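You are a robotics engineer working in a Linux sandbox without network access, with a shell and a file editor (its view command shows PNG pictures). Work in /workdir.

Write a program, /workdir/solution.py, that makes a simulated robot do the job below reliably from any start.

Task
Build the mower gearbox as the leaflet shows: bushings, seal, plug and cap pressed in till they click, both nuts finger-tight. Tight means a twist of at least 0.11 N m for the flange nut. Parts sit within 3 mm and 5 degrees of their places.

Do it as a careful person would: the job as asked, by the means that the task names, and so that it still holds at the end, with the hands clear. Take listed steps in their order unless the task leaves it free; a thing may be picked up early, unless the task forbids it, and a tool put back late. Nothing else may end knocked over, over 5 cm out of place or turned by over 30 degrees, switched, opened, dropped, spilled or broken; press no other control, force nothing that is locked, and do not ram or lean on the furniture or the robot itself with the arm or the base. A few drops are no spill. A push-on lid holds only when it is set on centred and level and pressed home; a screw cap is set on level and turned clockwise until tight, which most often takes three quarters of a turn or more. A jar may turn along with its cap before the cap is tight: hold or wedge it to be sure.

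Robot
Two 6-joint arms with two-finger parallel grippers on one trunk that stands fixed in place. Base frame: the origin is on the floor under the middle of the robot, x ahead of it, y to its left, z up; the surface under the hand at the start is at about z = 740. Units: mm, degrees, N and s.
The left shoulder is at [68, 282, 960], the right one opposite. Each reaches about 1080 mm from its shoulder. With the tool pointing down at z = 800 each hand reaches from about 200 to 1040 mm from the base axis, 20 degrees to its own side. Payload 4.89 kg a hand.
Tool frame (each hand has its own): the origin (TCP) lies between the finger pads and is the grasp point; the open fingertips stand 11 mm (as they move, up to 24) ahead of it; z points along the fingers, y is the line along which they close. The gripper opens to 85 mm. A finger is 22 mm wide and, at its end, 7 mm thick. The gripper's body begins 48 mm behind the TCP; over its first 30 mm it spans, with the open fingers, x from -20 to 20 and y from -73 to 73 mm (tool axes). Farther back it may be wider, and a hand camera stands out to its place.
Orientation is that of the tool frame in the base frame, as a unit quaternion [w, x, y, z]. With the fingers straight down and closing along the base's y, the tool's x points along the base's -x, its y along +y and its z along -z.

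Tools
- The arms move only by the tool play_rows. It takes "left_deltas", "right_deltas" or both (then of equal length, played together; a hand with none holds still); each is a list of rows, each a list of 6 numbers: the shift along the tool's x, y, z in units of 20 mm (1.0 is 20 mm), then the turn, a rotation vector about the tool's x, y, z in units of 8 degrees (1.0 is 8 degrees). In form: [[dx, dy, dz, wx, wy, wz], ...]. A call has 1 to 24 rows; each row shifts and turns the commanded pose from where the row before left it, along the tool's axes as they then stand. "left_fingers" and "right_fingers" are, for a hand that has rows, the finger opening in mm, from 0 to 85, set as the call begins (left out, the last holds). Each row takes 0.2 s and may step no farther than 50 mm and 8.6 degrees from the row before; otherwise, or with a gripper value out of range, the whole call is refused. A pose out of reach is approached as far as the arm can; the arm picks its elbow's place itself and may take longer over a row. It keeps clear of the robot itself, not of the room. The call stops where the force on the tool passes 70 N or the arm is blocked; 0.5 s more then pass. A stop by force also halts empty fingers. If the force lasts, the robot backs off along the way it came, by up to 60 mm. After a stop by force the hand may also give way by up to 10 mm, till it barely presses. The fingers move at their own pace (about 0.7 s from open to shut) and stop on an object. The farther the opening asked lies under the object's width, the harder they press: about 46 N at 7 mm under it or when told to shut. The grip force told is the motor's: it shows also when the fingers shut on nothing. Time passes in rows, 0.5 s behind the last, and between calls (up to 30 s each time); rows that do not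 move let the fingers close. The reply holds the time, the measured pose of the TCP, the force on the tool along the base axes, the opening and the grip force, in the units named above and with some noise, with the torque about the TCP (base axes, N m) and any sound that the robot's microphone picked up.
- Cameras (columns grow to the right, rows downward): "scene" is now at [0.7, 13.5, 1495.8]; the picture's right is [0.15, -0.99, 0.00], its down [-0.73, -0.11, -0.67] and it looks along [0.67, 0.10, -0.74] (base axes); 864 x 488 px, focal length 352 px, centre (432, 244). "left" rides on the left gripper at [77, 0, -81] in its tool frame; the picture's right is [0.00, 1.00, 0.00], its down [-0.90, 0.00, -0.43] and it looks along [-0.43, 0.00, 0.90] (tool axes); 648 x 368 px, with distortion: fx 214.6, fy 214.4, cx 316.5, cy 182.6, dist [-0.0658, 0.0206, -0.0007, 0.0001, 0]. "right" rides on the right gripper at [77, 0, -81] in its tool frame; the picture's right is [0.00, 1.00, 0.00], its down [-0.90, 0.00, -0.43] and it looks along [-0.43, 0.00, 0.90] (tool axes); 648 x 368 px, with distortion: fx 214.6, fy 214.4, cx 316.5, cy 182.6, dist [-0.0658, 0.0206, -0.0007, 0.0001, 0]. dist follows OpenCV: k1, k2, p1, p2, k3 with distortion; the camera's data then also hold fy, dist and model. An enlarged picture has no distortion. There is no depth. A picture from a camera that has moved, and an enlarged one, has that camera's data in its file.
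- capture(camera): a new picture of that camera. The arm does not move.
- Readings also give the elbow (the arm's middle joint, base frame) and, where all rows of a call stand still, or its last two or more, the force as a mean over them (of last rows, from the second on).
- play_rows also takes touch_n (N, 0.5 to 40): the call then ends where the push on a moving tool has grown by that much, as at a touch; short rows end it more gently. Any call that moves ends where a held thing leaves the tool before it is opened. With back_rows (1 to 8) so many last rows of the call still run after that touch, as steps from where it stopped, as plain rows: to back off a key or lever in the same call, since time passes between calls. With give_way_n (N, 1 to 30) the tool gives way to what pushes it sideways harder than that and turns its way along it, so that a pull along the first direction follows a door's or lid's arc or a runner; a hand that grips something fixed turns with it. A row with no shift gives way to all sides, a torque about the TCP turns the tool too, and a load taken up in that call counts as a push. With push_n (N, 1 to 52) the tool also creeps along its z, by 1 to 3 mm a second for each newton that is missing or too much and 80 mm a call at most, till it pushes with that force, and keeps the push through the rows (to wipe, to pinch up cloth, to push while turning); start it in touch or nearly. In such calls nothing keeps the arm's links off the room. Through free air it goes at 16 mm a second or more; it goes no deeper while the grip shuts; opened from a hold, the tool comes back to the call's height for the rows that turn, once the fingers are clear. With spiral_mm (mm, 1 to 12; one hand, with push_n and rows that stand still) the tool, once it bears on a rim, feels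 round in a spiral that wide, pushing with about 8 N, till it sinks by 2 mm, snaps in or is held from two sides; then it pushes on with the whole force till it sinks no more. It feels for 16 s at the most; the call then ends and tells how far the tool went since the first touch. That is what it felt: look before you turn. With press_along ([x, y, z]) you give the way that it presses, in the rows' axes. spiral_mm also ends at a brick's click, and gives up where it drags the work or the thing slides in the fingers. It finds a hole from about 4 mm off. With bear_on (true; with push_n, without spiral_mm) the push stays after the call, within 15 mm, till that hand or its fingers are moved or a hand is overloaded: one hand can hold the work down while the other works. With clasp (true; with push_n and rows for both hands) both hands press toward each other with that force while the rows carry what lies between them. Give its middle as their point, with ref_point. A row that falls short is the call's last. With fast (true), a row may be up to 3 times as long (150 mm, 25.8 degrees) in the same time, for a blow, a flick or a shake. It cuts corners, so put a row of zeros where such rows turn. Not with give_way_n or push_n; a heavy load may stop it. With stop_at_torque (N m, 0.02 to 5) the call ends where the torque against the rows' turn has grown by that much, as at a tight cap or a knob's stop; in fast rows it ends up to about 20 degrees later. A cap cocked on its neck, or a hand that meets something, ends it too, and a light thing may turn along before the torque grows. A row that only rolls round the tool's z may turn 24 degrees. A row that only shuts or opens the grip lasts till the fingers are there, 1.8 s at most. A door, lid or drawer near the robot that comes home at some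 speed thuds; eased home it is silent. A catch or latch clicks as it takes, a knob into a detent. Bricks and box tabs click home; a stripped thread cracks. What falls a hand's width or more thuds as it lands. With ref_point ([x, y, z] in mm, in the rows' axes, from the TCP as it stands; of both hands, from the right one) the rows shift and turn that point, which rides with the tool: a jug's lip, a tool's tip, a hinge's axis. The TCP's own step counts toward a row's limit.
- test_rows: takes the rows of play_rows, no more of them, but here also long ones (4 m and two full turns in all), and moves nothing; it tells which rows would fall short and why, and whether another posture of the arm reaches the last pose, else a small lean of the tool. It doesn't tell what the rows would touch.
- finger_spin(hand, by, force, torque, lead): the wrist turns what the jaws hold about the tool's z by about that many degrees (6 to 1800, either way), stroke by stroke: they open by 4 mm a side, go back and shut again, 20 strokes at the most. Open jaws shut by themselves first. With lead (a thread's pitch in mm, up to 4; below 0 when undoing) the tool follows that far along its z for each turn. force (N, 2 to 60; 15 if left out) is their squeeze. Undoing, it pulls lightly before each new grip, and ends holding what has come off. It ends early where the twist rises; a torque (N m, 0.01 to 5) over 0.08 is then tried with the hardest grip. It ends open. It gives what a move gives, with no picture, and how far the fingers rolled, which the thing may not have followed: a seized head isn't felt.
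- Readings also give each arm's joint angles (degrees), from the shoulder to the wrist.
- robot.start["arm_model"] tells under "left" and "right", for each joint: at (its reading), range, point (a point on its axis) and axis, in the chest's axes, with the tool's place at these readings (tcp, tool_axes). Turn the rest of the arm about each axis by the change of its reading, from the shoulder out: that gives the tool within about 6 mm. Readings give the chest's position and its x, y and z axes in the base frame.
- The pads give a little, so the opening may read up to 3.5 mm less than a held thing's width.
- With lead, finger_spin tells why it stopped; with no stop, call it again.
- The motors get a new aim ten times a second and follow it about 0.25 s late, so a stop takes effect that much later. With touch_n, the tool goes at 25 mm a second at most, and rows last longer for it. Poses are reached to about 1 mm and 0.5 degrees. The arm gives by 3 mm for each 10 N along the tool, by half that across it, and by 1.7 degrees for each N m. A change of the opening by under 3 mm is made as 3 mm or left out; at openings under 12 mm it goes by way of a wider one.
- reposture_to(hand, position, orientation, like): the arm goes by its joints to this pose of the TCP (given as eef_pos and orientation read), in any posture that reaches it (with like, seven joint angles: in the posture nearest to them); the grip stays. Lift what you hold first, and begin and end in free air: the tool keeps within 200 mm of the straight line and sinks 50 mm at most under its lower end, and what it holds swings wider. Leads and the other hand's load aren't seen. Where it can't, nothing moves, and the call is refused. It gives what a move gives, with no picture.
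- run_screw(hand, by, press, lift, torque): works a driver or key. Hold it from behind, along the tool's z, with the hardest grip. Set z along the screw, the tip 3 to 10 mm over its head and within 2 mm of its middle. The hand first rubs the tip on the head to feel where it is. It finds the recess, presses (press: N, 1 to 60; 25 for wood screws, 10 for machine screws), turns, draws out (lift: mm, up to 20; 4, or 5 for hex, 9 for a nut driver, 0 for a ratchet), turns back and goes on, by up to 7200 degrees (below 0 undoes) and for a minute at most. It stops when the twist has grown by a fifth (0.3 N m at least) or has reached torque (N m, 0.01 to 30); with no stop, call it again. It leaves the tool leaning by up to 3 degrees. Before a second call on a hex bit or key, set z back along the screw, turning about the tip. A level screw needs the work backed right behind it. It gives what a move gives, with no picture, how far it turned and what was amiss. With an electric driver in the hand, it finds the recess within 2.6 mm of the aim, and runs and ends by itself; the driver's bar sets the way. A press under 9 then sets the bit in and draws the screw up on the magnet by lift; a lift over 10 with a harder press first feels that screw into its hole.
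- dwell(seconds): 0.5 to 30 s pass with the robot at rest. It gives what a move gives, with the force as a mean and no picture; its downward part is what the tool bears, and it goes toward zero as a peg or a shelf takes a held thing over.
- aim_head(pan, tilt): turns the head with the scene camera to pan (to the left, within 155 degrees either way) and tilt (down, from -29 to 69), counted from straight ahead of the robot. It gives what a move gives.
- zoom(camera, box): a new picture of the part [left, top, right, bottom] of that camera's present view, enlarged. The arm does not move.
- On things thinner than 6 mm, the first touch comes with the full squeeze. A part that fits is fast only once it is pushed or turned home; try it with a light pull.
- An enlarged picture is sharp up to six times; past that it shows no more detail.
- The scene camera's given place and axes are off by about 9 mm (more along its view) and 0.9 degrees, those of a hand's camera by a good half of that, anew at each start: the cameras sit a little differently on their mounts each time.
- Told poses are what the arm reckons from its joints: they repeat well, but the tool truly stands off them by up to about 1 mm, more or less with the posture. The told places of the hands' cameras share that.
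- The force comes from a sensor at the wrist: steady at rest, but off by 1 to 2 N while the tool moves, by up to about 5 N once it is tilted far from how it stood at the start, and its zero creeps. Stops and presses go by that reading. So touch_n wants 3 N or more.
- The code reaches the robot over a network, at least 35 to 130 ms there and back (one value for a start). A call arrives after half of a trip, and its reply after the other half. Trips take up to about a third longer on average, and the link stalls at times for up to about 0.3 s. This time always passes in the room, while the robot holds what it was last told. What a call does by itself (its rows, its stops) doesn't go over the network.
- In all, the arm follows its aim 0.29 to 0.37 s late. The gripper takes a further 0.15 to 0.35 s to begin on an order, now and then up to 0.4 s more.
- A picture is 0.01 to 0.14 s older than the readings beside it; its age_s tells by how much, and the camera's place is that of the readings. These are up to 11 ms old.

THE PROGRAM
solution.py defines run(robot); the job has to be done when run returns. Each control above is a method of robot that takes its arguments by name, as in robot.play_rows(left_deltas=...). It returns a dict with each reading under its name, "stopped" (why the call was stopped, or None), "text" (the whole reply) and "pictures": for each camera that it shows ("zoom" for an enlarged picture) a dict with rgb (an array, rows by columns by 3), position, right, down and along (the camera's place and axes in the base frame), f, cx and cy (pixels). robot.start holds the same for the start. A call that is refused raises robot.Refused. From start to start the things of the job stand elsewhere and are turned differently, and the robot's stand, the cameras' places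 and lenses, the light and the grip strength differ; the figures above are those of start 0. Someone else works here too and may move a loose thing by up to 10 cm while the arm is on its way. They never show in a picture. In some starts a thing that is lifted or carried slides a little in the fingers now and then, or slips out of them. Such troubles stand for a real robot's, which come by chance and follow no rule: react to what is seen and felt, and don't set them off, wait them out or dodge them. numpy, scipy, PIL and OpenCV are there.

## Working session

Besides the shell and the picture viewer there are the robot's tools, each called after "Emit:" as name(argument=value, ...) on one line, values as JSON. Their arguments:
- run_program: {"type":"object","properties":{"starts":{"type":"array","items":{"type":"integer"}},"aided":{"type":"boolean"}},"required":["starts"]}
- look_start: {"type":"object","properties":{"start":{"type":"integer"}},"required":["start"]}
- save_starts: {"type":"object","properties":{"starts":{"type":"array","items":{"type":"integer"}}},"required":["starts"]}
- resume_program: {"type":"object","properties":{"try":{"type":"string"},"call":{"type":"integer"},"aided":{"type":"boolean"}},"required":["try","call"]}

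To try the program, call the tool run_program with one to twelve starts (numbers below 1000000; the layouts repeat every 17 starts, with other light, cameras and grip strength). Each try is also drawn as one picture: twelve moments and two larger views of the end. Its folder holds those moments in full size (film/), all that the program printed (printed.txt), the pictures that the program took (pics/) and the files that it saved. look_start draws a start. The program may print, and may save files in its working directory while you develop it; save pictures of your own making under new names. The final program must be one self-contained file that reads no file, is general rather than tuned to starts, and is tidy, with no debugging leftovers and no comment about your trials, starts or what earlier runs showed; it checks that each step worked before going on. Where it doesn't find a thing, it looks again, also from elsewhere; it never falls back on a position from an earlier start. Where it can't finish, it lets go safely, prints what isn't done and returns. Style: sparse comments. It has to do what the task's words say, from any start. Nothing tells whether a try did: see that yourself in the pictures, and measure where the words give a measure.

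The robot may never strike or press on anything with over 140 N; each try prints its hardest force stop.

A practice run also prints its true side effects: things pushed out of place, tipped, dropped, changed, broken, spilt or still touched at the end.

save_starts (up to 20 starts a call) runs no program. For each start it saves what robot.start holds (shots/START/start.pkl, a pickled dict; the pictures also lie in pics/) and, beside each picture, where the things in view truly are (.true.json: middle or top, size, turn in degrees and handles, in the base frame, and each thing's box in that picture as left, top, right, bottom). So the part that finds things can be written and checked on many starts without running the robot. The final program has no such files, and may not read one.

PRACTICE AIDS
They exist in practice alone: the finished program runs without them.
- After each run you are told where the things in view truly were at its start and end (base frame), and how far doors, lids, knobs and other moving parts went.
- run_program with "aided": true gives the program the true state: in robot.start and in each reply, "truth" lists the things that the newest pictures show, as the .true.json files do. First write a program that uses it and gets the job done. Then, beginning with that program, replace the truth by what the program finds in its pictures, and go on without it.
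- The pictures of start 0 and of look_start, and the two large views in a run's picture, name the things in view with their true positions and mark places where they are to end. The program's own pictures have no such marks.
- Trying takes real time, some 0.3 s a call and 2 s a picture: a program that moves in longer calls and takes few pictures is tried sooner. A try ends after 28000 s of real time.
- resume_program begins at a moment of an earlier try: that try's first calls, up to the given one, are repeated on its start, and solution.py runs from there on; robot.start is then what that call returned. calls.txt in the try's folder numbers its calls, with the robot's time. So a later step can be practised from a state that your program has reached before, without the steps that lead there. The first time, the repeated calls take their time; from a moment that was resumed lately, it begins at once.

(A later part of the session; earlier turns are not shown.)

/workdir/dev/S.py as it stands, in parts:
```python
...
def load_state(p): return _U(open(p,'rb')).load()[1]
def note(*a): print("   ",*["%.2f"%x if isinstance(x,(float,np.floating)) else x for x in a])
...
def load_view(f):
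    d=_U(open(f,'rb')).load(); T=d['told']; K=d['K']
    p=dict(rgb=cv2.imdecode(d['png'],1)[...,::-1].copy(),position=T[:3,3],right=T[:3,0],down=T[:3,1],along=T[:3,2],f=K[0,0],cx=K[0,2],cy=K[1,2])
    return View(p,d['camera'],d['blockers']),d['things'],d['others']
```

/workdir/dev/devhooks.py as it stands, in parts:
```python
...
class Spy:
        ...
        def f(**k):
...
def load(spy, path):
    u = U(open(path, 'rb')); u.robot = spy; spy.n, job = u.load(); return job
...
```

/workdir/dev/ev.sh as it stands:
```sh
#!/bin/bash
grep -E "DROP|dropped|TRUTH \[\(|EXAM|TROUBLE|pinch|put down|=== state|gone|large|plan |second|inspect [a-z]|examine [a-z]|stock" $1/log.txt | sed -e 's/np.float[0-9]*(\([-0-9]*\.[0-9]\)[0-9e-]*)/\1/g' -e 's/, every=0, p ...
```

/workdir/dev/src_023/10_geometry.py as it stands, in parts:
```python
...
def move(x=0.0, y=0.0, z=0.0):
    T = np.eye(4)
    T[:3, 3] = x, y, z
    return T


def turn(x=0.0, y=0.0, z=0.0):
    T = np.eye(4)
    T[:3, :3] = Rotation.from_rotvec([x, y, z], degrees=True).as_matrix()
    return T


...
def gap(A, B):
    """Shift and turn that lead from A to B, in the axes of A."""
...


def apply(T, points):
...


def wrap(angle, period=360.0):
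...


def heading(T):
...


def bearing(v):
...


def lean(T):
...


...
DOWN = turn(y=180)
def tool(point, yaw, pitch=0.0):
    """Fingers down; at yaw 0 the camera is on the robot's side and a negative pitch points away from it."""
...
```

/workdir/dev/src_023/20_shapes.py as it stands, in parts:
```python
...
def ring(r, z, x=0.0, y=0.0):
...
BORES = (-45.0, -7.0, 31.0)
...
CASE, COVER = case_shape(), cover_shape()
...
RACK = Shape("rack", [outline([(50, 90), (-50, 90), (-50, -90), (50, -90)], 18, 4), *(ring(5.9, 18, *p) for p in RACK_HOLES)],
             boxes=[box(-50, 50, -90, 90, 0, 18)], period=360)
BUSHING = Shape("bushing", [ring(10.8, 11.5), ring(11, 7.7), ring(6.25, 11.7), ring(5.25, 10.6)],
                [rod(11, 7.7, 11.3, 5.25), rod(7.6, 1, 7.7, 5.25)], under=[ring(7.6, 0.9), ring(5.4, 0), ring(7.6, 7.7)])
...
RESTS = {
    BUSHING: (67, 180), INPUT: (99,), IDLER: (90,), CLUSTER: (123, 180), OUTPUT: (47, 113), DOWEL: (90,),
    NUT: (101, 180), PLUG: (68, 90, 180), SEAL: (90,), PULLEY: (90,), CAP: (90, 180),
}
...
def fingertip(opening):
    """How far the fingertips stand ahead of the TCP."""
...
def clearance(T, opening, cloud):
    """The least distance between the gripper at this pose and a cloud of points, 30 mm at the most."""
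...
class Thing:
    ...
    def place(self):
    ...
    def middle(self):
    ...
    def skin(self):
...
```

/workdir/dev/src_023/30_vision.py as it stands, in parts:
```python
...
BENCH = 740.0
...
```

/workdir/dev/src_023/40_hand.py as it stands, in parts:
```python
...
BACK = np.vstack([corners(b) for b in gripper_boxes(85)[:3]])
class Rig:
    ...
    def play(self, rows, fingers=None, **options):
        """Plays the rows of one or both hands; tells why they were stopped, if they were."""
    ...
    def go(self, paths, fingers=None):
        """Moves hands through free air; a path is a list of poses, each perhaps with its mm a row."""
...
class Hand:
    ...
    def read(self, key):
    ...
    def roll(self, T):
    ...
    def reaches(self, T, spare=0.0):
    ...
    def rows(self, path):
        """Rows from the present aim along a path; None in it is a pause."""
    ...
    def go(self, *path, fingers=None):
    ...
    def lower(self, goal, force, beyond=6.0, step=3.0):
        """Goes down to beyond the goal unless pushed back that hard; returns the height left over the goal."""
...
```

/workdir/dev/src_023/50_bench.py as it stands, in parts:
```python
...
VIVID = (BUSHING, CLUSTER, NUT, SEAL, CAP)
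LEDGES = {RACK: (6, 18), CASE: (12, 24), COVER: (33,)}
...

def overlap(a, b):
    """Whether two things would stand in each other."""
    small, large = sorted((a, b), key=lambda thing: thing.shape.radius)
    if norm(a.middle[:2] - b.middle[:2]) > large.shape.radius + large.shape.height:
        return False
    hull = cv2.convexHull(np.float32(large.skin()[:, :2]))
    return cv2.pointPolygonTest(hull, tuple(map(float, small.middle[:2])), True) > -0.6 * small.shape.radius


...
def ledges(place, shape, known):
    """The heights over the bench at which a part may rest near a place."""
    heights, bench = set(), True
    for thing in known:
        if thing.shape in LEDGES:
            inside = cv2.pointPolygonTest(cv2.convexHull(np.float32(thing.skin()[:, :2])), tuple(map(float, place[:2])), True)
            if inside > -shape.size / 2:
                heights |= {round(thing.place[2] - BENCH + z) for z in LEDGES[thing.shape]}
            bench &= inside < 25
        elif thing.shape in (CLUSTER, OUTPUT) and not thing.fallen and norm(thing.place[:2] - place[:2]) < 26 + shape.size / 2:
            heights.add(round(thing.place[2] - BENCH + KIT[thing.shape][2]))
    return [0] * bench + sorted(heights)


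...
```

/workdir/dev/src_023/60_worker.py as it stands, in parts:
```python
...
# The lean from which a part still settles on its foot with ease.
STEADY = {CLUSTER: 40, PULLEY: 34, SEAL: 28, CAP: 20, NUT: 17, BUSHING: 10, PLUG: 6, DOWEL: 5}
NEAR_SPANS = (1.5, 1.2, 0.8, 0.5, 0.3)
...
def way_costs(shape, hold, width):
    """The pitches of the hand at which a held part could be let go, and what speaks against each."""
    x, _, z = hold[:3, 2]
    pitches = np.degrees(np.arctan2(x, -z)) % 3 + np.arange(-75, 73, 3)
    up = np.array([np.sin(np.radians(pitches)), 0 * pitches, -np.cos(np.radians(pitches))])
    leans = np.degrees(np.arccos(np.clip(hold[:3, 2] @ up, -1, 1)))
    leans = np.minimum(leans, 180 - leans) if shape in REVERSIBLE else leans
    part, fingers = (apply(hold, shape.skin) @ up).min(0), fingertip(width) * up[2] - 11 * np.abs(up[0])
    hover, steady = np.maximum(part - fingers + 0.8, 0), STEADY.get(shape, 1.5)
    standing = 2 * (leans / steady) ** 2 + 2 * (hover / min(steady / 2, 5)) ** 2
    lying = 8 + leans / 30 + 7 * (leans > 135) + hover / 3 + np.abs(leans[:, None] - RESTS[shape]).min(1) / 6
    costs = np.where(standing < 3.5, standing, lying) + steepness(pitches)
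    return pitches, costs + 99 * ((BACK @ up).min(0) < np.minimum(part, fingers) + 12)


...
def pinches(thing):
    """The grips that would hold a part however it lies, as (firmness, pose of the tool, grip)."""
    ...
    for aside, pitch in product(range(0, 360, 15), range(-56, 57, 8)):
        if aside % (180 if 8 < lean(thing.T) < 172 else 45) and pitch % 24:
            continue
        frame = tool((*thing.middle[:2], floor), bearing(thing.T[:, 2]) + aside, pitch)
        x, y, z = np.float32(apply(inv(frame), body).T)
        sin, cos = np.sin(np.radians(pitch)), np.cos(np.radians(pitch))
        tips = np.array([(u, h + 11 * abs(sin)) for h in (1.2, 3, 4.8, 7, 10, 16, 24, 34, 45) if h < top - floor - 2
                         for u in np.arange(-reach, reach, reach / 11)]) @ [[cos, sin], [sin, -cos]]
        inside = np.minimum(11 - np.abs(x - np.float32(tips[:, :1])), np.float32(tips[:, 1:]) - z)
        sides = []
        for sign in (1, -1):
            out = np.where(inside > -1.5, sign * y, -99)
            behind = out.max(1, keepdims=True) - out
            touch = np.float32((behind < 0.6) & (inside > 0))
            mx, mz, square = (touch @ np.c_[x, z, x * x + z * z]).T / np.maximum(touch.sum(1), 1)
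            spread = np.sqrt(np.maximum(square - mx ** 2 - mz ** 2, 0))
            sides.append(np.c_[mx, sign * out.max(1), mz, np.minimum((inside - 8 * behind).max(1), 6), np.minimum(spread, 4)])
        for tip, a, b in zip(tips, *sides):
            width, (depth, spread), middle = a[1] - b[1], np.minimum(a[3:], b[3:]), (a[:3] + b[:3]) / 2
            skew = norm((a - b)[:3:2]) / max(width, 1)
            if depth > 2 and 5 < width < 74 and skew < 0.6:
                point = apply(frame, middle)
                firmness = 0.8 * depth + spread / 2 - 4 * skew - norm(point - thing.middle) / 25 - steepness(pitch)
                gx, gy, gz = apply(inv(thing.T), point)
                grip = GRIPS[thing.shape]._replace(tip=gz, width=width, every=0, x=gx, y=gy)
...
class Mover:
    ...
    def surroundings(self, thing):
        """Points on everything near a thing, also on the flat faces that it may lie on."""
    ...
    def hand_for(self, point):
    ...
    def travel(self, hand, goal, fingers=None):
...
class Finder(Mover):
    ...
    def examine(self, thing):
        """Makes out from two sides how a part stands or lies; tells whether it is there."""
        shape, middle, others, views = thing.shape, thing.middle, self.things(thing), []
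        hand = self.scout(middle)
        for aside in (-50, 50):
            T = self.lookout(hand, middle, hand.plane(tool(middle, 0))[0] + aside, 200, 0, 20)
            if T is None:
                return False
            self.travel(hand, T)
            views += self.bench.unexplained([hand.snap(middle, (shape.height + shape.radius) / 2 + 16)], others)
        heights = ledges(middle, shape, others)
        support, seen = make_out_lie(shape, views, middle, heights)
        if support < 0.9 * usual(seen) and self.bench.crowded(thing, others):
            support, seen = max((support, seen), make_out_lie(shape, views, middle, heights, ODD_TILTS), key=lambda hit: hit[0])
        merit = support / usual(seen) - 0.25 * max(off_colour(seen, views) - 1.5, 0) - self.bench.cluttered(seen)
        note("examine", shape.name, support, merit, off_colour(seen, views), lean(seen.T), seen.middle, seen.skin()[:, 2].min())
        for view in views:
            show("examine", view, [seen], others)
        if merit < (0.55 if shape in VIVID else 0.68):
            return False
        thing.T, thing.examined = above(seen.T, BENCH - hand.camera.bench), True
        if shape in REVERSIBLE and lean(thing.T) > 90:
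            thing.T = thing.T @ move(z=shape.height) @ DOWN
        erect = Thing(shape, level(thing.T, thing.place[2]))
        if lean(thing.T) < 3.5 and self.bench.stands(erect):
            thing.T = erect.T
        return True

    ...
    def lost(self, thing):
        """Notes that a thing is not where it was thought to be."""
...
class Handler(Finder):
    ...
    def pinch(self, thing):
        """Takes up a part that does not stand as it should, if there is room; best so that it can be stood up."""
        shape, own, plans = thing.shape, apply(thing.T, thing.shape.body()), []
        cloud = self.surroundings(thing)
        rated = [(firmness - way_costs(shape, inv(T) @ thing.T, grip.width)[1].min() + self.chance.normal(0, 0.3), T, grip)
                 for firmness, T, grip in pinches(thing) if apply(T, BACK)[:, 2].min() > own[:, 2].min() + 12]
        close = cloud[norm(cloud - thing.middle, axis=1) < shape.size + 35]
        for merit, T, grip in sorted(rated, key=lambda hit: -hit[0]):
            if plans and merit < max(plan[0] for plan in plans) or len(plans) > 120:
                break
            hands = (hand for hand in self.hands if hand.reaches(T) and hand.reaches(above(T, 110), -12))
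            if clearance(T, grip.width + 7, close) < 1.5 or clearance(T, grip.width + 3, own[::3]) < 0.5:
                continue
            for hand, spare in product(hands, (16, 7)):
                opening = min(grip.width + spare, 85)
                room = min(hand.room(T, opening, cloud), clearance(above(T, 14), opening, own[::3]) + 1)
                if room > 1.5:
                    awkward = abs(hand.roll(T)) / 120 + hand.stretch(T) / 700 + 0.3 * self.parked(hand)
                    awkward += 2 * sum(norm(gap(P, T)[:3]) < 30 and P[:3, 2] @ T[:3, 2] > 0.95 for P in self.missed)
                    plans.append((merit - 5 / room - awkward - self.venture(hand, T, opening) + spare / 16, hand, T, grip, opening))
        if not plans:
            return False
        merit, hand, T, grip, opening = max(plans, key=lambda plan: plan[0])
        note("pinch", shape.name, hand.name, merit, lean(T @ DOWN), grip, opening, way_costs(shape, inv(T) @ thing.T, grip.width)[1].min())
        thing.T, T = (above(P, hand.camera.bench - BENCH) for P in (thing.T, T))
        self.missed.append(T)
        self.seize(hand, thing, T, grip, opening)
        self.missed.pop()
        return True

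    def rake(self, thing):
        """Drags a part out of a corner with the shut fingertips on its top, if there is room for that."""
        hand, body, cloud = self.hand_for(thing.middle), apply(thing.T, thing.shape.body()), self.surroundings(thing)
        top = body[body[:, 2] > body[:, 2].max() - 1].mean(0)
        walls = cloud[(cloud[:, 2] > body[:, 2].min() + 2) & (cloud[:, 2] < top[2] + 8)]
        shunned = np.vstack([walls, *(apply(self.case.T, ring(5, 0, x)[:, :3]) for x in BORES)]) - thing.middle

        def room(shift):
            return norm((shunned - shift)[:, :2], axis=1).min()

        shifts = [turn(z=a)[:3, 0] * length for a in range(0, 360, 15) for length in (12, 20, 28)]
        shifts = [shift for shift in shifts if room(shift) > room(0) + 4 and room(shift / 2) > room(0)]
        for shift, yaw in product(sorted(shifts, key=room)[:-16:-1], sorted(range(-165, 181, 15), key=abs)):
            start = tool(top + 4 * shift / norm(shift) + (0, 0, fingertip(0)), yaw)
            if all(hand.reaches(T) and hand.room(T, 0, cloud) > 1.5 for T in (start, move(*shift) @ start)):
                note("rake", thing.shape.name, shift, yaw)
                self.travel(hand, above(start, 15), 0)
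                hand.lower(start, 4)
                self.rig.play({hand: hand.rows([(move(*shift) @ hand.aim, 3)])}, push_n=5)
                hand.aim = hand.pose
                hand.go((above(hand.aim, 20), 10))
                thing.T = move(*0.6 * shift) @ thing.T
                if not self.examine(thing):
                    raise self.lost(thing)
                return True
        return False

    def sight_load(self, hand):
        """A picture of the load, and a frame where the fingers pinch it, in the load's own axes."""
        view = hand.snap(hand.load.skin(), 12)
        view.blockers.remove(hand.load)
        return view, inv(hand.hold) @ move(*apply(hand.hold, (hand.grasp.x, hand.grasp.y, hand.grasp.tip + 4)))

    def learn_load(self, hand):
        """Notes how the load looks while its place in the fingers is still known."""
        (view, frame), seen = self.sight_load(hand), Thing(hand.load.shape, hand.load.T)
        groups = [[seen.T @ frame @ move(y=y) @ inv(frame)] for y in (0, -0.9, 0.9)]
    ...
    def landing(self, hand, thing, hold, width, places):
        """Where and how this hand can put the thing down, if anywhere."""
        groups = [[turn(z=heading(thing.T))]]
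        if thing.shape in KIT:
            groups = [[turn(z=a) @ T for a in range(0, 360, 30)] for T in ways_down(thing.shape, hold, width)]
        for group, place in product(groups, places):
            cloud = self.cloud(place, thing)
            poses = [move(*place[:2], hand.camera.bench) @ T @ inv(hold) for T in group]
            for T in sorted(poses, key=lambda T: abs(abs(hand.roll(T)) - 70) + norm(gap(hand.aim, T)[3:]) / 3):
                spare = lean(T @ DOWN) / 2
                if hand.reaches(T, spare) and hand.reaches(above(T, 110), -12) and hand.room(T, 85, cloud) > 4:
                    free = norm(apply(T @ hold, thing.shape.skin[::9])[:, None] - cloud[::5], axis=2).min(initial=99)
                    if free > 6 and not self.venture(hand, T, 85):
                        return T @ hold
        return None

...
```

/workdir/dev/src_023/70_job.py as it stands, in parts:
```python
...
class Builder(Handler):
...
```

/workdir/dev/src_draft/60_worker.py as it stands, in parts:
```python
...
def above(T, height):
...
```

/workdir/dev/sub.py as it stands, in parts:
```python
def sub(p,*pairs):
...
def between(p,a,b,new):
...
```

```bash
cd /workdir/dev && cat > /tmp/e1.py <<'E'
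exec(open('/workdir/dev/sub.py').read())
between('60_worker.py','    def rake(self, thing):','    def sight_load(self, hand):','''    def rake(self, thing):
        """Drags a part out of a corner with the shut fingertips on its top, if there is room for that."""
        hand, body, cloud = self.hand_for(thing.middle), apply(thing.T, thing.shape.body()), self.surroundings(thing)
        top = body[body[:, 2] > body[:, 2].max() - 1].mean(0)
        close = cloud[norm(cloud - thing.middle, axis=1) < thing.shape.size + 70]
        walls = np.vstack([close[(close[:, 2] > body[:, 2].min() + 2) & (close[:, 2] < top[2] + 3)],
                           *(apply(self.case.T, ring(6, 0, x)[:, :3]) for x in BORES)])
        holds = {round(heading(T @ DOWN)): (T, grip.width + 7)
                 for _, T, grip in sorted(pinches(thing), key=lambda hit: hit[0]) if lean(T @ DOWN) < 1}

        def overrun(shift):
            return inside(np.vstack([body, body + shift]), walls).max()

        def promise(shift):
            room = max(clearance(move(*shift) @ T, opening, close) for T, opening in holds.values())
            return min(room, 4) - norm(shift) / 40 - max(overrun(shift), 0) + self.chance.normal(0, 0.2)

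        shifts = [turn(z=heading(self.case.T) + a)[:3, 0] * length for a in range(0, 360, 15) for length in (8, 16, 24)]
        shifts = sorted((shift for shift in shifts if overrun(shift) < max(overrun(0), 0) + 1.5), key=promise)[:-13:-1]
        yaws = sorted(range(-165, 181, 15), key=lambda yaw: abs(wrap(yaw, 180)))
        for shift, yaw, ahead in product(shifts, yaws, (0, 2.5, 5)):
            start = tool(top + ahead * shift / norm(shift) + (0, 0, fingertip(0)), bearing(shift) + yaw)
            if all(hand.reaches(T) and hand.room(T, 0, cloud) > 1.2 for T in (start, move(*shift) @ start)):
                note("rake", thing.shape.name, shift, yaw, ahead, promise(shift))
                self.travel(hand, above(start, 15), 0)
                hand.lower(start, 4)
                self.rig.play({hand: hand.rows([(move(*shift) @ hand.aim, 2)])}, push_n=5)
                hand.aim = hand.pose
                hand.go((above(hand.aim, 20), 10))
                thing.T = move(*0.7 * shift) @ thing.T
                if not self.examine(thing):
                    raise self.lost(thing)
                return True
        return False

''')
sub('50_bench.py',('''def overlap(a, b):
    """Whether two things would stand in each other."""
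    small, large = sorted((a, b), key=lambda thing: thing.shape.radius)
    if norm(a.middle[:2] - b.middle[:2]) > large.shape.radius + large.shape.height:
        return False
    hull = cv2.convexHull(np.float32(large.skin()[:, :2]))
    return cv2.pointPolygonTest(hull, tuple(map(float, small.middle[:2])), True) > -0.6 * small.shape.radius
''','''def inside(body, points):
    """How deep these points lie within the outline of a body, seen from above."""
    hull = cv2.convexHull(np.float32(body[:, :2]))
    return np.array([cv2.pointPolygonTest(hull, (float(x), float(y)), True) for x, y, _ in points])


def overlap(a, b):
    """Whether two things would stand in each other."""
    small, large = sorted((a, b), key=lambda thing: thing.shape.radius)
    if norm(a.middle[:2] - b.middle[:2]) > large.shape.radius + large.shape.height:
        return False
    return inside(large.skin(), [small.middle])[0] > -0.6 * small.shape.radius
'''),('''            inside = cv2.pointPolygonTest(cv2.convexHull(np.float32(thing.skin()[:, :2])), tuple(map(float, place[:2])), True)
            if inside > -shape.size / 2:
                heights |= {round(thing.place[2] - BENCH + z) for z in LEDGES[thing.shape]}
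            bench &= inside < 25
''','''            depth = inside(thing.skin(), [place])[0]
            if depth > -shape.size / 2:
                heights |= {round(thing.place[2] - BENCH + z) for z in LEDGES[thing.shape]}
            bench &= depth < 25
'''))
sub('60_worker.py',
('''        inside = np.minimum(11 - np.abs(x - np.float32(tips[:, :1])), np.float32(tips[:, 1:]) - z)''','''        cover = np.minimum(11 - np.abs(x - np.float32(tips[:, :1])), np.float32(tips[:, 1:]) - z)'''),
('np.where(inside > -1.5','np.where(cover > -1.5'),('& (inside > 0))','& (cover > 0))'),('np.minimum((inside - 8 * behind)','np.minimum((cover - 8 * behind)'),
('NUT: 17, BUSHING: 10','NUT: 27, BUSHING: 10'),
('min(steady / 2, 5)','min(steady / 2, 8)'),
('''    lying = 8 + leans / 30 + 7 * (leans > 135) + hover / 3 + np.abs(leans[:, None] - RESTS[shape]).min(1) / 6
''','''    headlong = leans > (105 if shape is BUSHING else 126)
    lying = 8 + leans / 30 + 7 * headlong + hover / 3 + np.abs(leans[:, None] - RESTS[shape]).min(1) / 6
'''),
('''        if merit < (0.55 if shape in VIVID else 0.68):''','''        if merit < (0.55 if shape in VIVID else 0.68) or seen.skin()[:, 2].min() < hand.camera.bench - 3.5:'''),
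('''                    awkward += 2 * sum(''','''                    awkward += max(-hand.side * apply(T, BACK)[:, 1].mean() - 250, 0) / 50
                    awkward += 2 * sum('''),
('''            for T in sorted(poses, key=lambda T: abs(abs(hand.roll(T)) - 70) + norm(gap(hand.aim, T)[3:]) / 3):
''','''            poses.sort(key=lambda T: abs(abs(hand.roll(T)) - 70) + norm(gap(hand.aim, T)[3:]) / 3)
            for T in self.chance.permutation(poses) if 45 < lean(group[0]) < 150 else poses:
'''))
E
cat sub.py; python3 /tmp/e1.py; cat > /tmp/r2.py <<'E'
exec(open('/workdir/dev/S.py').read())
import re
class R:
    def __init__(s,n): s.start=pickle.load(open(f'/workdir/shots/{n%17}/start.pkl','rb'))
class Stop(Exception): pass
def stop(*a,**k): raise Stop()
def at(run,s,k,view,drop=()):
    d=f'/workdir/runs/{run}_start{s}'; o=load_state(f'{d}/state_{k}.pkl'); job=Builder(R(s))
    job.case,job.built,job.done,job.bench=o.case,o.built,o.done,o.bench
    for h,g in zip(job.hands,o.hands): h.camera=g.camera
    v,things,others=load_view(glob.glob(f'{d}/v/{view:03d}_*.pkl')[0]); t=things[0]
    t.T=above(t.T,BENCH-v.camera.bench)
    job.case=next(x for x in others if x.shape is CASE); job.bench.rack=next(x for x in others if x.shape is RACK)
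    job.built={}; job.bench.loose=[x for x in others if x.shape not in (CASE,RACK)]+[t]
    job.travel=stop
    return job,t
def tr(f,*a):
    t0=time.time()
    try: r=f(*a)
    except Stop: r='planned'
    print(f.__name__,r,'%.1fs'%(time.time()-t0),flush=True)
if __name__=='__main__':
  for s,name in ((64,'bushing'),(65,'bushing'),(67,'bushing'),(69,'bushing'),(76,'bushing'),(68,'dowel'),(72,'dowel'),(73,'dowel'),(71,'flange')):
    L=open(f'/workdir/runs/023_start{s}/log.txt').read().split('\n')
    i=next((i for i,l in enumerate(L) if 'cannot be stood up' in l),1360)
    j=next(j for j in range(i,len(L)) if L[j].startswith('EXAM') and name in L[j] and ' True ' in L[j] and 'true=[]' not in L[j])
    job,t=at('023',s,0,int(L[j-1].split()[1]))
    print('==',s,L[j][:110],'in case',apply(inv(job.case.T),t.middle),'axis',(inv(job.case.T)@t.T)[:3,2],'case hd %.0f'%heading(job.case.T))
    T=t.T.copy(); tr(job.pinch,t); t.T=T; tr(job.rake,t)
E
python3 /tmp/r2.py 2>&1 | sed -e 's/np.float[0-9]*(\([-0-9]*\.[0-9]\)[0-9e-]*)/\1/g' | cut -c1-220
```

```text
def sub(p,*pairs):
    p='/workdir/dev/src/'+p if '/' not in p else p
    s=open(p).read()
    for a,b in pairs:
        assert s.count(a)==1,(p,a,s.count(a)); s=s.replace(a,b)
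    open(p,'w').write(s)
def between(p,a,b,new):
    p='/workdir/dev/src/'+p if '/' not in p else p
    s=open(p).read(); assert s.count(a)==1,(p,a,s.count(a)); i=s.index(a); j=s.index(b,i+1) if b else len(s)
    open(p,'w').write(s[:i]+new+s[j:])
== 64 EXAM bushing True lean=0 [589.49  34.65 758.14] true=[([590.0, 34.0, 758.0], 0), ([577.0, 51.0, 750.0], 0)] in case [-52.09  20.45  17.64] axis [ 0. -0.  1.] case hd -162
pinch False 8.7s
    rake bushing [-6.68 -4.4  -0.  ] -15 2.50 -1.91
rake planned 1.4s
== 65 EXAM bushing True lean=0 [ 594.4  -108.42  758.42] true=[([601.0, -158.0, 750.0], 0), ([612.0, -122.0, 750.0], in case [-53.07 -20.85  17.02] axis [0. 0. 1.] case hd -107
pinch False 9.3s
    rake bushing [ -7.03 -22.95  -0.  ] 0 2.50 -1.65
rake planned 1.5s
== 67 EXAM bushing True lean=0 [683.45   8.56 758.13] true=[([683.0, 8.0, 758.0], 0)] in case [51.51 21.68 17.73] axis [0. 0. 1.] case hd -84
pinch False 6.1s
    rake bushing [-2.47 23.87  0.  ] 0 0 3.69
rake planned 2.1s
== 69 EXAM bushing True lean=3 [721.31 224.77 758.91] true=[([721.0, 224.0, 758.0], 0), ([763.0, 198.0, 750.0], 0),  in case [-51.61  20.98  18.71] axis [-0.02 -0.04  1.  ] case hd -8
pinch False 9.6s
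    rake bushing [7.94 0.98 0.  ] -15 0 -2.40
rake planned 1.7s
== 76 EXAM bushing True lean=0 [701.33 173.74 758.36] true=[([701.0, 173.0, 758.0], 0)] in case [50.9  20.8  17.76] axis [ 0. -0.  1.] case hd -20
pinch False 6.7s
    rake bushing [-22.48   8.4    0.  ] 180 0 2.40
rake planned 2.2s
== 68 EXAM dowel pin True lean=90 [548.68 290.16 757.39] true=[([549.0, 290.0, 757.0], 90)] in case [-43.57 -23.65  16.79] axis [-0.86 -0.5   0.  ] case hd -85
pinch False 1.7s
    rake dowel pin [  1.52 -15.93  -0.  ] 0 0 -1.08
rake planned 2.0s
== 72 EXAM dowel pin True lean=90 [671.22  15.09 756.75] true=[([671.0, 15.0, 757.0], 90)] in case [-52.08 -21.95  16.25] axis [-0.78 -0.63 -0.  ] case hd -95
pinch False 2.3s
rake False 4.3s
Traceback (most recent call last):
  File "/tmp/r2.py", line 26, in <module>
    j=next(j for j in range(i,len(L)) if L[j].startswith('EXAM') and name in L[j] and ' True ' in L[j] and 'true=[]' not in L[j])
StopIteration
```

```bash
cd /workdir/dev && cat > /tmp/e2.py <<'E'
exec(open('/workdir/dev/sub.py').read())
sub('60_worker.py',('''        holds = {round(heading(T @ DOWN)): (T, grip.width + 7)
                 for _, T, grip in sorted(pinches(thing), key=lambda hit: hit[0]) if lean(T @ DOWN) < 1}
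''','''        holds = [(T, grip.width + 7) for firmness, T, grip in pinches(thing) if lean(T @ DOWN) < 1 and firmness > 2]
'''),('''            room = max(clearance(move(*shift) @ T, opening, close) for T, opening in holds.values())
''','''            room = max(clearance(move(*shift) @ T, opening, close) for T, opening in holds[::len(holds) // 120 + 1])
'''),('''norm(cloud - thing.middle, axis=1) < thing.shape.size + 70]
        walls''','''norm(cloud - thing.middle, axis=1) < thing.shape.size + 55]
        walls'''))
E
python3 /tmp/e2.py; sed -i "s/    job.travel=stop/    job.bench.loose=[x for x in job.bench.loose if x is t or x.shape not in SLID_IN or not overlap(x,job.case)]; job.travel=stop/; s/,(73,'dowel')//" /tmp/r2.py; python3 /tmp/r2.py 2>&1 | sed -e 's/np.float[0-9]*(\([-0-9]*\.[0-9]\)[0-9e-]*)/\1/g' | cut -c1-220; cd ../runs; ../dev/ev.sh 023_start73 150 | grep -A400 "DROP nasty dowel" | grep -v "second\|inspect\|plan \|=== state\| examine" | head -40
```

```text
== 64 EXAM bushing True lean=0 [589.49  34.65 758.14] true=[([590.0, 34.0, 758.0], 0), ([577.0, 51.0, 750.0], 0)] in case [-52.09  20.45  17.64] axis [ 0. -0.  1.] case hd -162
pinch False 8.1s
    rake bushing [-22.77  -7.57  -0.  ] 0 2.50 -0.77
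rake planned 2.4s
== 65 EXAM bushing True lean=0 [ 594.4  -108.42  758.42] true=[([601.0, -158.0, 750.0], 0), ([612.0, -122.0, 750.0], in case [-53.07 -20.85  17.02] axis [0. 0. 1.] case hd -107
pinch False 9.0s
    rake bushing [ -7.03 -22.95  -0.  ] 0 2.50 -0.05
rake planned 2.8s
== 67 EXAM bushing True lean=0 [683.45   8.56 758.13] true=[([683.0, 8.0, 758.0], 0)] in case [51.51 21.68 17.73] axis [0. 0. 1.] case hd -84
pinch False 6.6s
    rake bushing [-2.47 23.87  0.  ] 0 0 3.69
rake planned 4.9s
== 69 EXAM bushing True lean=3 [721.31 224.77 758.91] true=[([721.0, 224.0, 758.0], 0), ([763.0, 198.0, 750.0], 0),  in case [-51.61  20.98  18.71] axis [-0.02 -0.04  1.  ] case hd -8
pinch False 9.1s
    rake bushing [15.85 -2.21 -0.  ] 0 0 -1.49
rake planned 2.8s
== 76 EXAM bushing True lean=0 [701.33 173.74 758.36] true=[([701.0, 173.0, 758.0], 0)] in case [50.9  20.8  17.76] axis [ 0. -0.  1.] case hd -20
pinch False 6.3s
    rake bushing [-22.48   8.4    0.  ] 180 0 3.73
rake planned 4.0s
== 68 EXAM dowel pin True lean=90 [548.68 290.16 757.39] true=[([549.0, 290.0, 757.0], 90)] in case [-43.57 -23.65  16.79] axis [-0.86 -0.5   0.  ] case hd -85
pinch False 1.4s
    rake dowel pin [  9.28 -13.03  -0.  ] -15 5 -0.26
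rake planned 4.4s
== 72 EXAM dowel pin True lean=90 [671.22  15.09 756.75] true=[([671.0, 15.0, 757.0], 90)] in case [-52.08 -21.95  16.25] axis [-0.78 -0.63 -0.  ] case hd -95
pinch False 1.4s
    rake dowel pin [  2.79 -15.75  -0.  ] 0 2.50 -2.06
rake planned 2.8s
== 71 EXAM flange nut True lean=101 [549.55 232.26 747.91] true=[([550.0, 232.0, 748.0], 101)] in case [-65.53 127.77   7.4 ] axis [ 0.04 -0.98 -0.19] case hd -3
    pinch flange nut right -0.80 8.00 Grip(tip=0.9, width=17.5, every=0, phase=0, x=0.1, y=-0.0, squeeze=10) 33.58 5.45
pinch planned 1.0s
    rake flange nut [7.14 3.61 0.  ] 0 0 3.45
rake planned 0.8s
DROP nasty dowel pin at [724.1   98.46 862.42] in case [-50.7   26.73  42.  ]
      TROUBLE injected slip 
      dropped dowel pin [722.61 100.47 852.13]
EXAM dowel pin False lean=90 [730.26 123.81 745.51] true=[([718.0, 91.0, 757.0], 90)]
EXAM dowel pin False lean=90 [675.13 129.41 757.5 ] true=[([718.0, 91.0, 757.0], 90)]
EXAM dowel pin False lean=90 [663.28 263.45 745.47] true=[]
EXAM dowel pin False lean=90 [590.16 183.09 745.51] true=[]
EXAM dowel pin True lean=90 [717.69  91.08 756.88] true=[([718.0, 91.0, 757.0], 90)]
      stock [('dowel pin', [816.0, 393.0, 740.0]), ('dowel pin', [727.0, 97.0, 757.0])] of 1
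TRUTH [('idler shaft', [696.0, 57.0, 770.0], 180), ('dowel pin', [718.0, 91.0, 757.0], 90)]
      put down output gear [ 585.95 -187.97  740.5 ] 0.07 0.09
EXAM output gear True lean=0 [ 586.06 -187.96  784.1 ] true=[([586.0, -188.0, 784.0], 0)]
      put down cluster gear [502.  280.  740.2] 0.01 0.16
EXAM cluster gear True lean=0 [501.9  279.61 755.88] true=[([502.0, 280.0, 756.0], 0)]
      put down idler shaft [ 682.08 -128.    740.51] 0.16 0.02
EXAM idler shaft True lean=0 [ 682.45 -127.44  767.78] true=[]
      put down input shaft [490.16 172.27 740.23] 0.39 0.13
EXAM input shaft True lean=0 [489.73 171.85 785.72] true=[]
      TROUBLE the dowel pin cannot be stood up 
EXAM dowel pin False lean=0 [205.38 234.91 751.1 ] true=[]
EXAM dowel pin True lean=90 [717.67  90.82 757.02] true=[]
      stock [('dowel pin', [816.0, 393.0, 740.0]), ('dowel pin', [726.0, 97.0, 757.0])] of 1
      TROUBLE the dowel pin cannot be stood up 
EXAM dowel pin True lean=90 [717.56  90.75 757.03] true=[]
      stock [('dowel pin', [816.0, 393.0, 740.0]), ('dowel pin', [726.0, 97.0, 757.0])] of 1
      TROUBLE the dowel pin cannot be stood up 
EXAM dowel pin False lean=90 [730.7  -27.57 745.18] true=[]
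EXAM dowel pin True lean=90 [717.61  90.75 756.91] true=[]
      stock [('dowel pin', [816.0, 393.0, 740.0]), ('dowel pin', [726.0, 97.0, 757.0])] of 1
      TROUBLE the dowel pin cannot be stood up 
EXAM dowel pin True lean=90 [717.63  90.7  756.77] true=[]
      stock [('dowel pin', [816.0, 393.0, 740.0]), ('dowel pin', [726.0, 97.0, 757.0])] of 1
      TROUBLE the dowel pin cannot be stood up 
EXAM dowel pin False lean=90 [ 608.07 -190.76  745.14] true=[]
EXAM dowel pin False lean=90 [731.95  24.27 745.21] true=[]
EXAM dowel pin True lean=90 [717.78  90.84 756.83] true=[]
      stock [('dowel pin', [816.0, 393.0, 740.0]), ('dowel pin', [726.0, 97.0, 757.0])] of 1
      TROUBLE the dowel pin cannot be stood up 
EXAM dowel pin True lean=90 [717.66  90.83 756.89] true=[]
      stock [('dowel pin', [816.0, 393.0, 740.0]), ('dowel pin', [726.0, 97.0, 757.0])] of 1
```

```bash
cd /workdir/dev && cat > /tmp/r3.py <<'E'
exec(open('/tmp/r2.py').read().split("if __name__")[0])
import sys
notes=[]
def note(*a): notes.append(a)
for s,name in ((64,'bushing'),(69,'bushing'),(67,'bushing'),(68,'dowel'),(72,'dowel'),(73,'dowel'))[int(sys.argv[1])::2]:
    L=open(f'/workdir/runs/023_start{s}/log.txt').read().split('\n')
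    i=next((i for i,l in enumerate(L) if 'cannot be stood up' in l),1360)
    j=next(j for j in range(i,len(L)) if L[j].startswith('EXAM') and name in L[j] and ' True ' in L[j])
    job,t=at('023',s,0,int(L[j-1].split()[1])); C=inv(job.case.T)
    for go in range(6):
        T=t.T.copy(); print(s,'at',apply(C,t.middle),end=' ')
        try: job.pinch(t)
        except Stop: print('PINCH',notes[-1][3],notes[-1][4],notes[-1][-1]); break
        try: job.rake(t); print('no rake'); break
        except Stop: sh=notes[-1][2]; print('rake',C[:3,:3]@sh,notes[-1][3:]); t.T=move(*sh*0.85)@T
E
(python3 /tmp/r3.py 0 > /tmp/o0 2>&1 & python3 /tmp/r3.py 1 > /tmp/o1 2>&1; wait); cat /tmp/o0 /tmp/o1 | cut -c1-200
```

```text
64 at [-52.09  20.45  17.64] rake [24.  0. -0.] (0, 2.5, np.float64(-0.7737300278561151))
64 at [-31.69  20.45  17.64] PINCH 1.0677309490590532 0.0 3.934329660856133e-08
67 at [51.51 21.68 17.73] rake [-24.   0.   0.] (0, 0, np.float64(3.6923585090991407))
67 at [31.11 21.68 17.73] PINCH 3.5094166706202046 8.537736462515939e-07 8.201463193254372e-08
72 at [-52.08 -21.95  16.25] rake [15.45  4.14  0.  ] (0, 2.5, np.float64(-2.0556137498209885))
72 at [-38.94 -18.43  16.25] rake [11.31 11.31  0.  ] (0, 0, np.float64(0.1520831879218606))
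72 at [-29.33  -8.81  16.25] rake [ 4.   -6.93 -0.  ] (180, 0, np.float64(-1.2408207194255938))
72 at [-25.93 -14.7   16.25] rake [-2.07  7.73  0.  ] (0, 0, np.float64(0.20619121840606205))
72 at [-27.69  -8.13  16.25] rake [-4.   -6.93 -0.  ] (0, 0, np.float64(-1.4205372339948343))
72 at [-31.09 -14.02  16.25] rake [2.07 7.73 0.  ] (0, 0, np.float64(-0.5433902969711506))
69 at [-51.61  20.98  18.71] rake [16.  0.  0.] (0, 0, np.float64(-1.4869946088244141))
69 at [-38.01  20.98  18.71] PINCH -0.2412270406122723 0.0 0.08336465203579739
68 at [-43.57 -23.65  16.79] rake [13.86  8.   -0.  ] (-15, 5, np.float64(-0.25930585379556526))
68 at [-31.79 -16.85  16.79] rake [ 4.    6.93 -0.  ] (0, 0, np.float64(0.9779185416971965))
68 at [-28.39 -10.96  16.79] PINCH -4.039348586757582 40.00000000000002 1.3333327073206163
73 at [-41.21  22.12  16.82] rake [13.86 -8.   -0.  ] (0, 5, np.float64(-1.2785685461559773))
73 at [-29.43  15.32  16.82] rake [  4.14 -15.45  -0.  ] (0, 0, np.float64(0.9764276066293938))
73 at [-25.91   2.18  16.82] PINCH -10.463262702670118 23.999999999999975 11.000003469916834
```

```bash
cd /workdir/dev && python3 - <<'E'
exec(open('/workdir/dev/sub.py').read())
sub('60_worker.py',('for length in (8, 16, 24)]','for length in (8, 16, 24, 40)]'))
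E
grep -h "TRUTH" ../runs/02*/log.txt | grep -o "'\(oil seal\|drive pulley\|push cap\)', \[[^]]*\], [0-9]*" | sort | uniq -c; cp -r src src_024; python3 build.py devhooks tail_run tail_inject tail_nasty "CHANCE=0.2; MOST=4; WEIGHT={NUT:2.5,CAP:4,PULLEY:4,SEAL:3,PLUG:2,BUSHING:0.25,DOWEL:0.5,INPUT:0.6,IDLER:0.5,OUTPUT:0.6,CLUSTER:1,COVER:0.8}; SCRIPT={9:(2,),11:(1,),12:(7,),13:(8,),15:(10,),16:(15,),0:(14,),1:(13,)}"; python3 -c "import ast;ast.parse(open('/workdir/solution.py').read())"; tail -3 /workdir/solution.py | cut -c1-200
```

```text
      1 'oil seal', [478.0, -217.0, 752.0], 90
      1 'oil seal', [681.0, 98.0, 807.0], 38
2348 lines
SCRIPT = {}

CHANCE=0.2; MOST=4; WEIGHT={NUT:2.5,CAP:4,PULLEY:4,SEAL:3,PLUG:2,BUSHING:0.25,DOWEL:0.5,INPUT:0.6,IDLER:0.5,OUTPUT:0.6,CLUSTER:1,COVER:0.8}; SCRIPT={9:(2,),11:(1,),12:(7,),13:(8,),15:(10,),16:(15,),0:
```

Emit:
run_program(starts=[77,78,79,80,81,82,83,84,85,86,87,88], aided=true)

```text
start 77: the program ran to its end; ended at 192 s after 99 calls; force stops 0; side effects: none; picture: runs/024_start77/film.png
truly, at the start (base frame, mm): gear case middle [700.0, -37.0, 775.0], turned 116.0 degrees; input shaft middle [733.0, 362.0, 786.0], turned 27.0 degrees; idler shaft middle [725.0, 215.0, 773.0], turned -90.0 degrees; cluster gear middle [492.0, -186.0, 756.0], turned -159.0 degrees; output gear middle [429.0, 90.0, 784.0], turned 149.0 degrees; dowel pin middle [790.0, 284.0, 750.0], turned -52.0 degrees; dowel pin middle [520.0, 155.0, 750.0], turned 166.0 degrees; gear cover middle [693.0, -240.0, 762.0], turned 30.0 degrees; drive pulley middle [589.0, 124.0, 747.0], turned 17.0 degrees; bronze bushing middle [533.0, -12.0, 746.0], turned -155.0 degrees; bronze bushing middle [444.0,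 -48.0, 746.0], turned 89.0 degrees; bronze bushing middle [436.0, 359.0, 746.0], turned 152.0 degrees; flange nut middle [551.0, 61.0, 746.0], turned 50.0 degrees; flange nut middle [579.0, 21.0, 746.0], turned -32.0 degrees; oil seal middle [458.0, -275.0, 744.0], turned 148.0 degrees; vent plug middle [733.0, -377.0, 749.0], turned 169.0 degrees
truly, at the end (base frame, mm): gear case middle [701.0, -37.0, 775.0], turned 116.0 degrees; input shaft middle [733.0, 362.0, 786.0], turned 27.0 degrees; idler shaft middle [725.0, 215.0, 773.0], turned -90.0 degrees; cluster gear middle [492.0, -186.0, 756.0], turned -159.0 degrees; output gear middle [429.0, 90.0, 784.0], turned 149.0 degrees; dowel pin middle [790.0, 284.0, 750.0], turned -52.0 degrees; dowel pin middle [520.0, 155.0, 750.0], turned 166.0 degrees; gear cover middle [693.0, -240.0, 762.0], turned 30.0 degrees; drive pulley middle [589.0, 124.0, 747.0], turned 17.0 degrees; bronze bushing middle [721.0, -77.0, 750.0], turned 171.0 degrees; bronze bushing middle [445.0, -46.0, 746.0], turned 89.0 degrees; bronze bushing middle [436.0, 359.0, 746.0], turned 152.0 degrees; flange nut middle [551.0, 61.0, 746.0], turned 50.0 degrees; flange nut middle [579.0, 21.0, 746.0], turned -32.0 degrees; oil seal middle [458.0, -275.0, 744.0], turned 148.0 degrees; vent plug middle [733.0, -377.0, 749.0], turned 169.0 degrees
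Traceback (most recent call last):
  File "solution.py", line 2256, in run
    job.persist(job.install)
    ~~~~~~~~~~~^^^^^^^^^^^^^
  File "solution.py", line 2162, in persist
    looks = self.recover(looks)
  File "solution.py", line 2279, in recover
    try: return _recover(job, looks)
                ~~~~~~~~^^^^^^^^^^^^
  File "solution.py", line 2144, in recover
    self.look_again(looks % 2 == 1)
    ~~~~~~~~~~~~~~~^^^^^^^^^^^^^^^^
  File "solution.py", line 1528, in look_again
    self.take_stock(groups, low, high)
    ~~~~~~~~~~~~~~~^^^^^^^^^^^^^^^^^^^
  File "solution.py", line 1461, in take_stock
    suspects += self.bench.strays(sum(groups, []), dict.fromkeys(wanted), self.things())
                ~~~~~~~~~~~~~~~~~^^^^^^^^^^^^^^^^^^^^^^^^^^^^^^^^^^^^^^^^^^^^^^^^^^^^^^^
  File "solution.py", line 2275, in strays
    return _strays(B, views, shapes, known)
  File "solution.py", line 1167, in strays
    support, thing = make_out_lie(shape, own, place, ledges(place, shape, known))
                                                     ~~~~~~^^^^^^^^^^^^^^^^^^^^^
  File "solution.py", line 1020, in ledges
    return [0] * bench + sorted(heights)
           ~~~~^~~~~~~
TypeError: can't multiply sequence by non-int of type 'numpy.bool'

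start 78: the program ran to its end; ended at 245 s after 129 calls; force stops 0; side effects: none; picture: runs/024_start78/film.png
truly, at the start (base frame, mm): gear case middle [914.0, 2.0, 775.0], turned -111.0 degrees; input shaft middle [1060.0, 240.0, 786.0], turned -44.0 degrees; idler shaft middle [925.0, 215.0, 773.0], turned -90.0 degrees; cluster gear middle [625.0, -152.0, 756.0], turned -123.0 degrees; output gear middle [749.0, 175.0, 784.0], turned -32.0 degrees; dowel pin middle [825.0, -58.0, 750.0], turned 78.0 degrees; dowel pin middle [659.0, 215.0, 750.0], turned -67.0 degrees; gear cover middle [619.0, -342.0, 762.0], turned 174.0 degrees; drive pulley middle [962.0, 374.0, 747.0], turned -163.0 degrees; bronze bushing middle [699.0, -50.0, 746.0], turned 139.0 degrees; bronze bushing middle [783.0, 93.0, 746.0], turned 3.0 degrees; bronze bushing middle [743.0, 326.0, 746.0], turned 144.0 degrees; flange nut middle [731.0, -196.0, 746.0], turned 81.0 degrees; flange nut middle [939.0, -148.0, 746.0], turned -36.0 degrees; oil seal middle [765.0, 11.0, 744.0], turned 110.0 degrees; vent plug middle [805.0, -307.0, 749.0], turned -53.0 degrees
truly, at the end (base frame, mm): gear case middle [599.0, 100.0, 775.0], turned -111.0 degrees; input shaft middle [1060.0, 240.0, 786.0], turned -44.0 degrees; idler shaft middle [925.0, 215.0, 773.0], turned -90.0 degrees; cluster gear middle [625.0, -152.0, 756.0], turned -123.0 degrees; output gear middle [749.0, 175.0, 784.0], turned -32.0 degrees; dowel pin middle [825.0, -58.0, 750.0], turned 78.0 degrees; dowel pin middle [659.0, 215.0, 750.0], turned -67.0 degrees; gear cover middle [619.0, -342.0, 762.0], turned 174.0 degrees; drive pulley middle [962.0, 374.0, 747.0], turned -163.0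 degrees; bronze bushing middle [699.0, -50.0, 746.0], turned 139.0 degrees; bronze bushing middle [616.0, 142.0, 750.0], turned 87.0 degrees; bronze bushing middle [602.0, 107.0, 750.0], turned 168.0 degrees; flange nut middle [731.0, -196.0, 746.0], turned 81.0 degrees; flange nut middle [939.0, -148.0, 746.0], turned -36.0 degrees; oil seal middle [765.0, 11.0, 744.0], turned 110.0 degrees; vent plug middle [805.0, -307.0, 749.0], turned -53.0 degrees
Traceback (most recent call last):
  File "solution.py", line 2256, in run
    job.persist(job.install)
    ~~~~~~~~~~~^^^^^^^^^^^^^
  File "solution.py", line 2162, in persist
    looks = self.recover(looks)
  File "solution.py", line 2279, in recover
    try: return _recover(job, looks)
                ~~~~~~~~^^^^^^^^^^^^
  File "solution.py", line 2144, in recover
    self.look_again(looks % 2 == 1)
    ~~~~~~~~~~~~~~~^^^^^^^^^^^^^^^^
  File "solution.py", line 1528, in look_again
    self.take_stock(groups, low, high)
    ~~~~~~~~~~~~~~~^^^^^^^^^^^^^^^^^^^
  File "solution.py", line 1461, in take_stock
    suspects += self.bench.strays(sum(groups, []), dict.fromkeys(wanted), self.things())
                ~~~~~~~~~~~~~~~~~^^^^^^^^^^^^^^^^^^^^^^^^^^^^^^^^^^^^^^^^^^^^^^^^^^^^^^^
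  File "solution.py", line 2275, in strays
    return _strays(B, views, shapes, known)
  File "solution.py", line 1167, in strays
    support, thing = make_out_lie(shape, own, place, ledges(place, shape, known))
                                                     ~~~~~~^^^^^^^^^^^^^^^^^^^^^
  File "solution.py", line 1020, in ledges
    return [0] * bench + sorted(heights)
           ~~~~^~~~~~~
TypeError: can't multiply sequence by non-int of type 'numpy.bool'

start 79: the program ran to its end; ended at 196 s after 102 calls; force stops 0; side effects: none; picture: runs/024_start79/film.png
truly, at the start (base frame, mm): gear case middle [527.0, 94.0, 775.0], turned -69.0 degrees; input shaft middle [817.0, 90.0, 786.0], turned 171.0 degrees; idler shaft middle [775.0, 265.0, 773.0], turned -90.0 degrees; cluster gear middle [470.0, -231.0, 756.0], turned -22.0 degrees; output gear middle [685.0, 50.0, 784.0], turned -129.0 degrees; dowel pin middle [775.0, 105.0, 750.0], turned -24.0 degrees; dowel pin middle [535.0, 249.0, 750.0], turned 114.0 degrees; gear cover middle [698.0, -168.0, 762.0], turned -5.0 degrees; drive pulley middle [517.0, 311.0, 747.0], turned 115.0 degrees; bronze bushing middle [648.0, 182.0, 746.0], turned 1.0 degrees; bronze bushing middle [579.0, 432.0, 746.0], turned 151.0 degrees; bronze bushing middle [625.0, 233.0, 746.0], turned -157.0 degrees; flange nut middle [479.0, -157.0, 746.0], turned 51.0 degrees; flange nut middle [595.0, -261.0, 746.0], turned -152.0 degrees; oil seal middle [824.0, -4.0, 744.0], turned 15.0 degrees; vent plug middle [825.0, -120.0, 749.0], turned -145.0 degrees
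truly, at the end (base frame, mm): gear case middle [527.0, 94.0, 775.0], turned -69.0 degrees; input shaft middle [817.0, 90.0, 786.0], turned 171.0 degrees; idler shaft middle [775.0, 265.0, 773.0], turned -90.0 degrees; cluster gear middle [470.0, -231.0, 756.0], turned -22.0 degrees; output gear middle [685.0, 50.0, 784.0], turned -129.0 degrees; dowel pin middle [775.0, 105.0, 750.0], turned -24.0 degrees; dowel pin middle [535.0, 249.0, 750.0], turned 114.0 degrees; gear cover middle [698.0, -168.0, 762.0], turned -5.0 degrees; drive pulley middle [517.0, 311.0, 747.0], turned 115.0 degrees; bronze bushing middle [512.0, 136.0, 750.0], turned -53.0 degrees; bronze bushing middle [579.0, 432.0, 746.0], turned 151.0 degrees; bronze bushing middle [565.0, 52.0, 758.0], turned -126.0 degrees; flange nut middle [479.0, -157.0, 746.0], turned 51.0 degrees; flange nut middle [595.0, -261.0, 746.0], turned -152.0 degrees; oil seal middle [824.0, -4.0, 744.0], turned 15.0 degrees; vent plug middle [825.0, -120.0, 749.0], turned -145.0 degrees
Traceback (most recent call last):
  File "solution.py", line 2256, in run
    job.persist(job.install)
    ~~~~~~~~~~~^^^^^^^^^^^^^
  File "solution.py", line 2162, in persist
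    looks = self.recover(looks)
  File "solution.py", line 2279, in recover
    try: return _recover(job, looks)
                ~~~~~~~~^^^^^^^^^^^^
  File "solution.py", line 2144, in recover
    self.look_again(looks % 2 == 1)
    ~~~~~~~~~~~~~~~^^^^^^^^^^^^^^^^
  File "solution.py", line 1528, in look_again
    self.take_stock(groups, low, high)
    ~~~~~~~~~~~~~~~^^^^^^^^^^^^^^^^^^^
  File "solution.py", line 1461, in take_stock
    suspects += self.bench.strays(sum(groups, []), dict.fromkeys(wanted), self.things())
                ~~~~~~~~~~~~~~~~~^^^^^^^^^^^^^^^^^^^^^^^^^^^^^^^^^^^^^^^^^^^^^^^^^^^^^^^
  File "solution.py", line 2275, in strays
    return _strays(B, views, shapes, known)
  File "solution.py", line 1167, in strays
    support, thing = make_out_lie(shape, own, place, ledges(place, shape, known))
                                                     ~~~~~~^^^^^^^^^^^^^^^^^^^^^
  File "solution.py", line 1020, in ledges
    return [0] * bench + sorted(heights)
           ~~~~^~~~~~~
TypeError: can't multiply sequence by non-int of type 'numpy.bool'

start 80: the program ran to its end; ended at 257 s after 139 calls; force stops 0; side effects: none; picture: runs/024_start80/film.png
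truly, at the start (base frame, mm): gear case middle [694.0, 74.0, 775.0], turned 82.0 degrees; input shaft middle [683.0, 342.0, 786.0], turned -167.0 degrees; idler shaft middle [925.0, 265.0, 773.0], turned -90.0 degrees; cluster gear middle [820.0, 62.0, 756.0], turned 44.0 degrees; output gear middle [962.0, 114.0, 784.0], turned 130.0 degrees; dowel pin middle [713.0, 219.0, 750.0], turned -162.0 degrees; dowel pin middle [980.0, 393.0, 750.0], turned 166.0 degrees; gear cover middle [922.0, -216.0, 762.0], turned 134.0 degrees; drive pulley middle [830.0, 423.0, 747.0], turned -13.0 degrees; bronze bushing middle [998.0, 228.0, 746.0], turned 62.0 degrees; bronze bushing middle [602.0, 48.0, 746.0], turned -163.0 degrees; bronze bushing middle [912.0, 42.0, 746.0], turned 143.0 degrees; flange nut middle [759.0, -153.0, 746.0], turned 38.0 degrees; flange nut middle [857.0, -14.0, 746.0], turned -97.0 degrees; oil seal middle [582.0, -225.0, 744.0], turned 46.0 degrees; vent plug middle [700.0, -371.0, 749.0], turned -48.0 degrees
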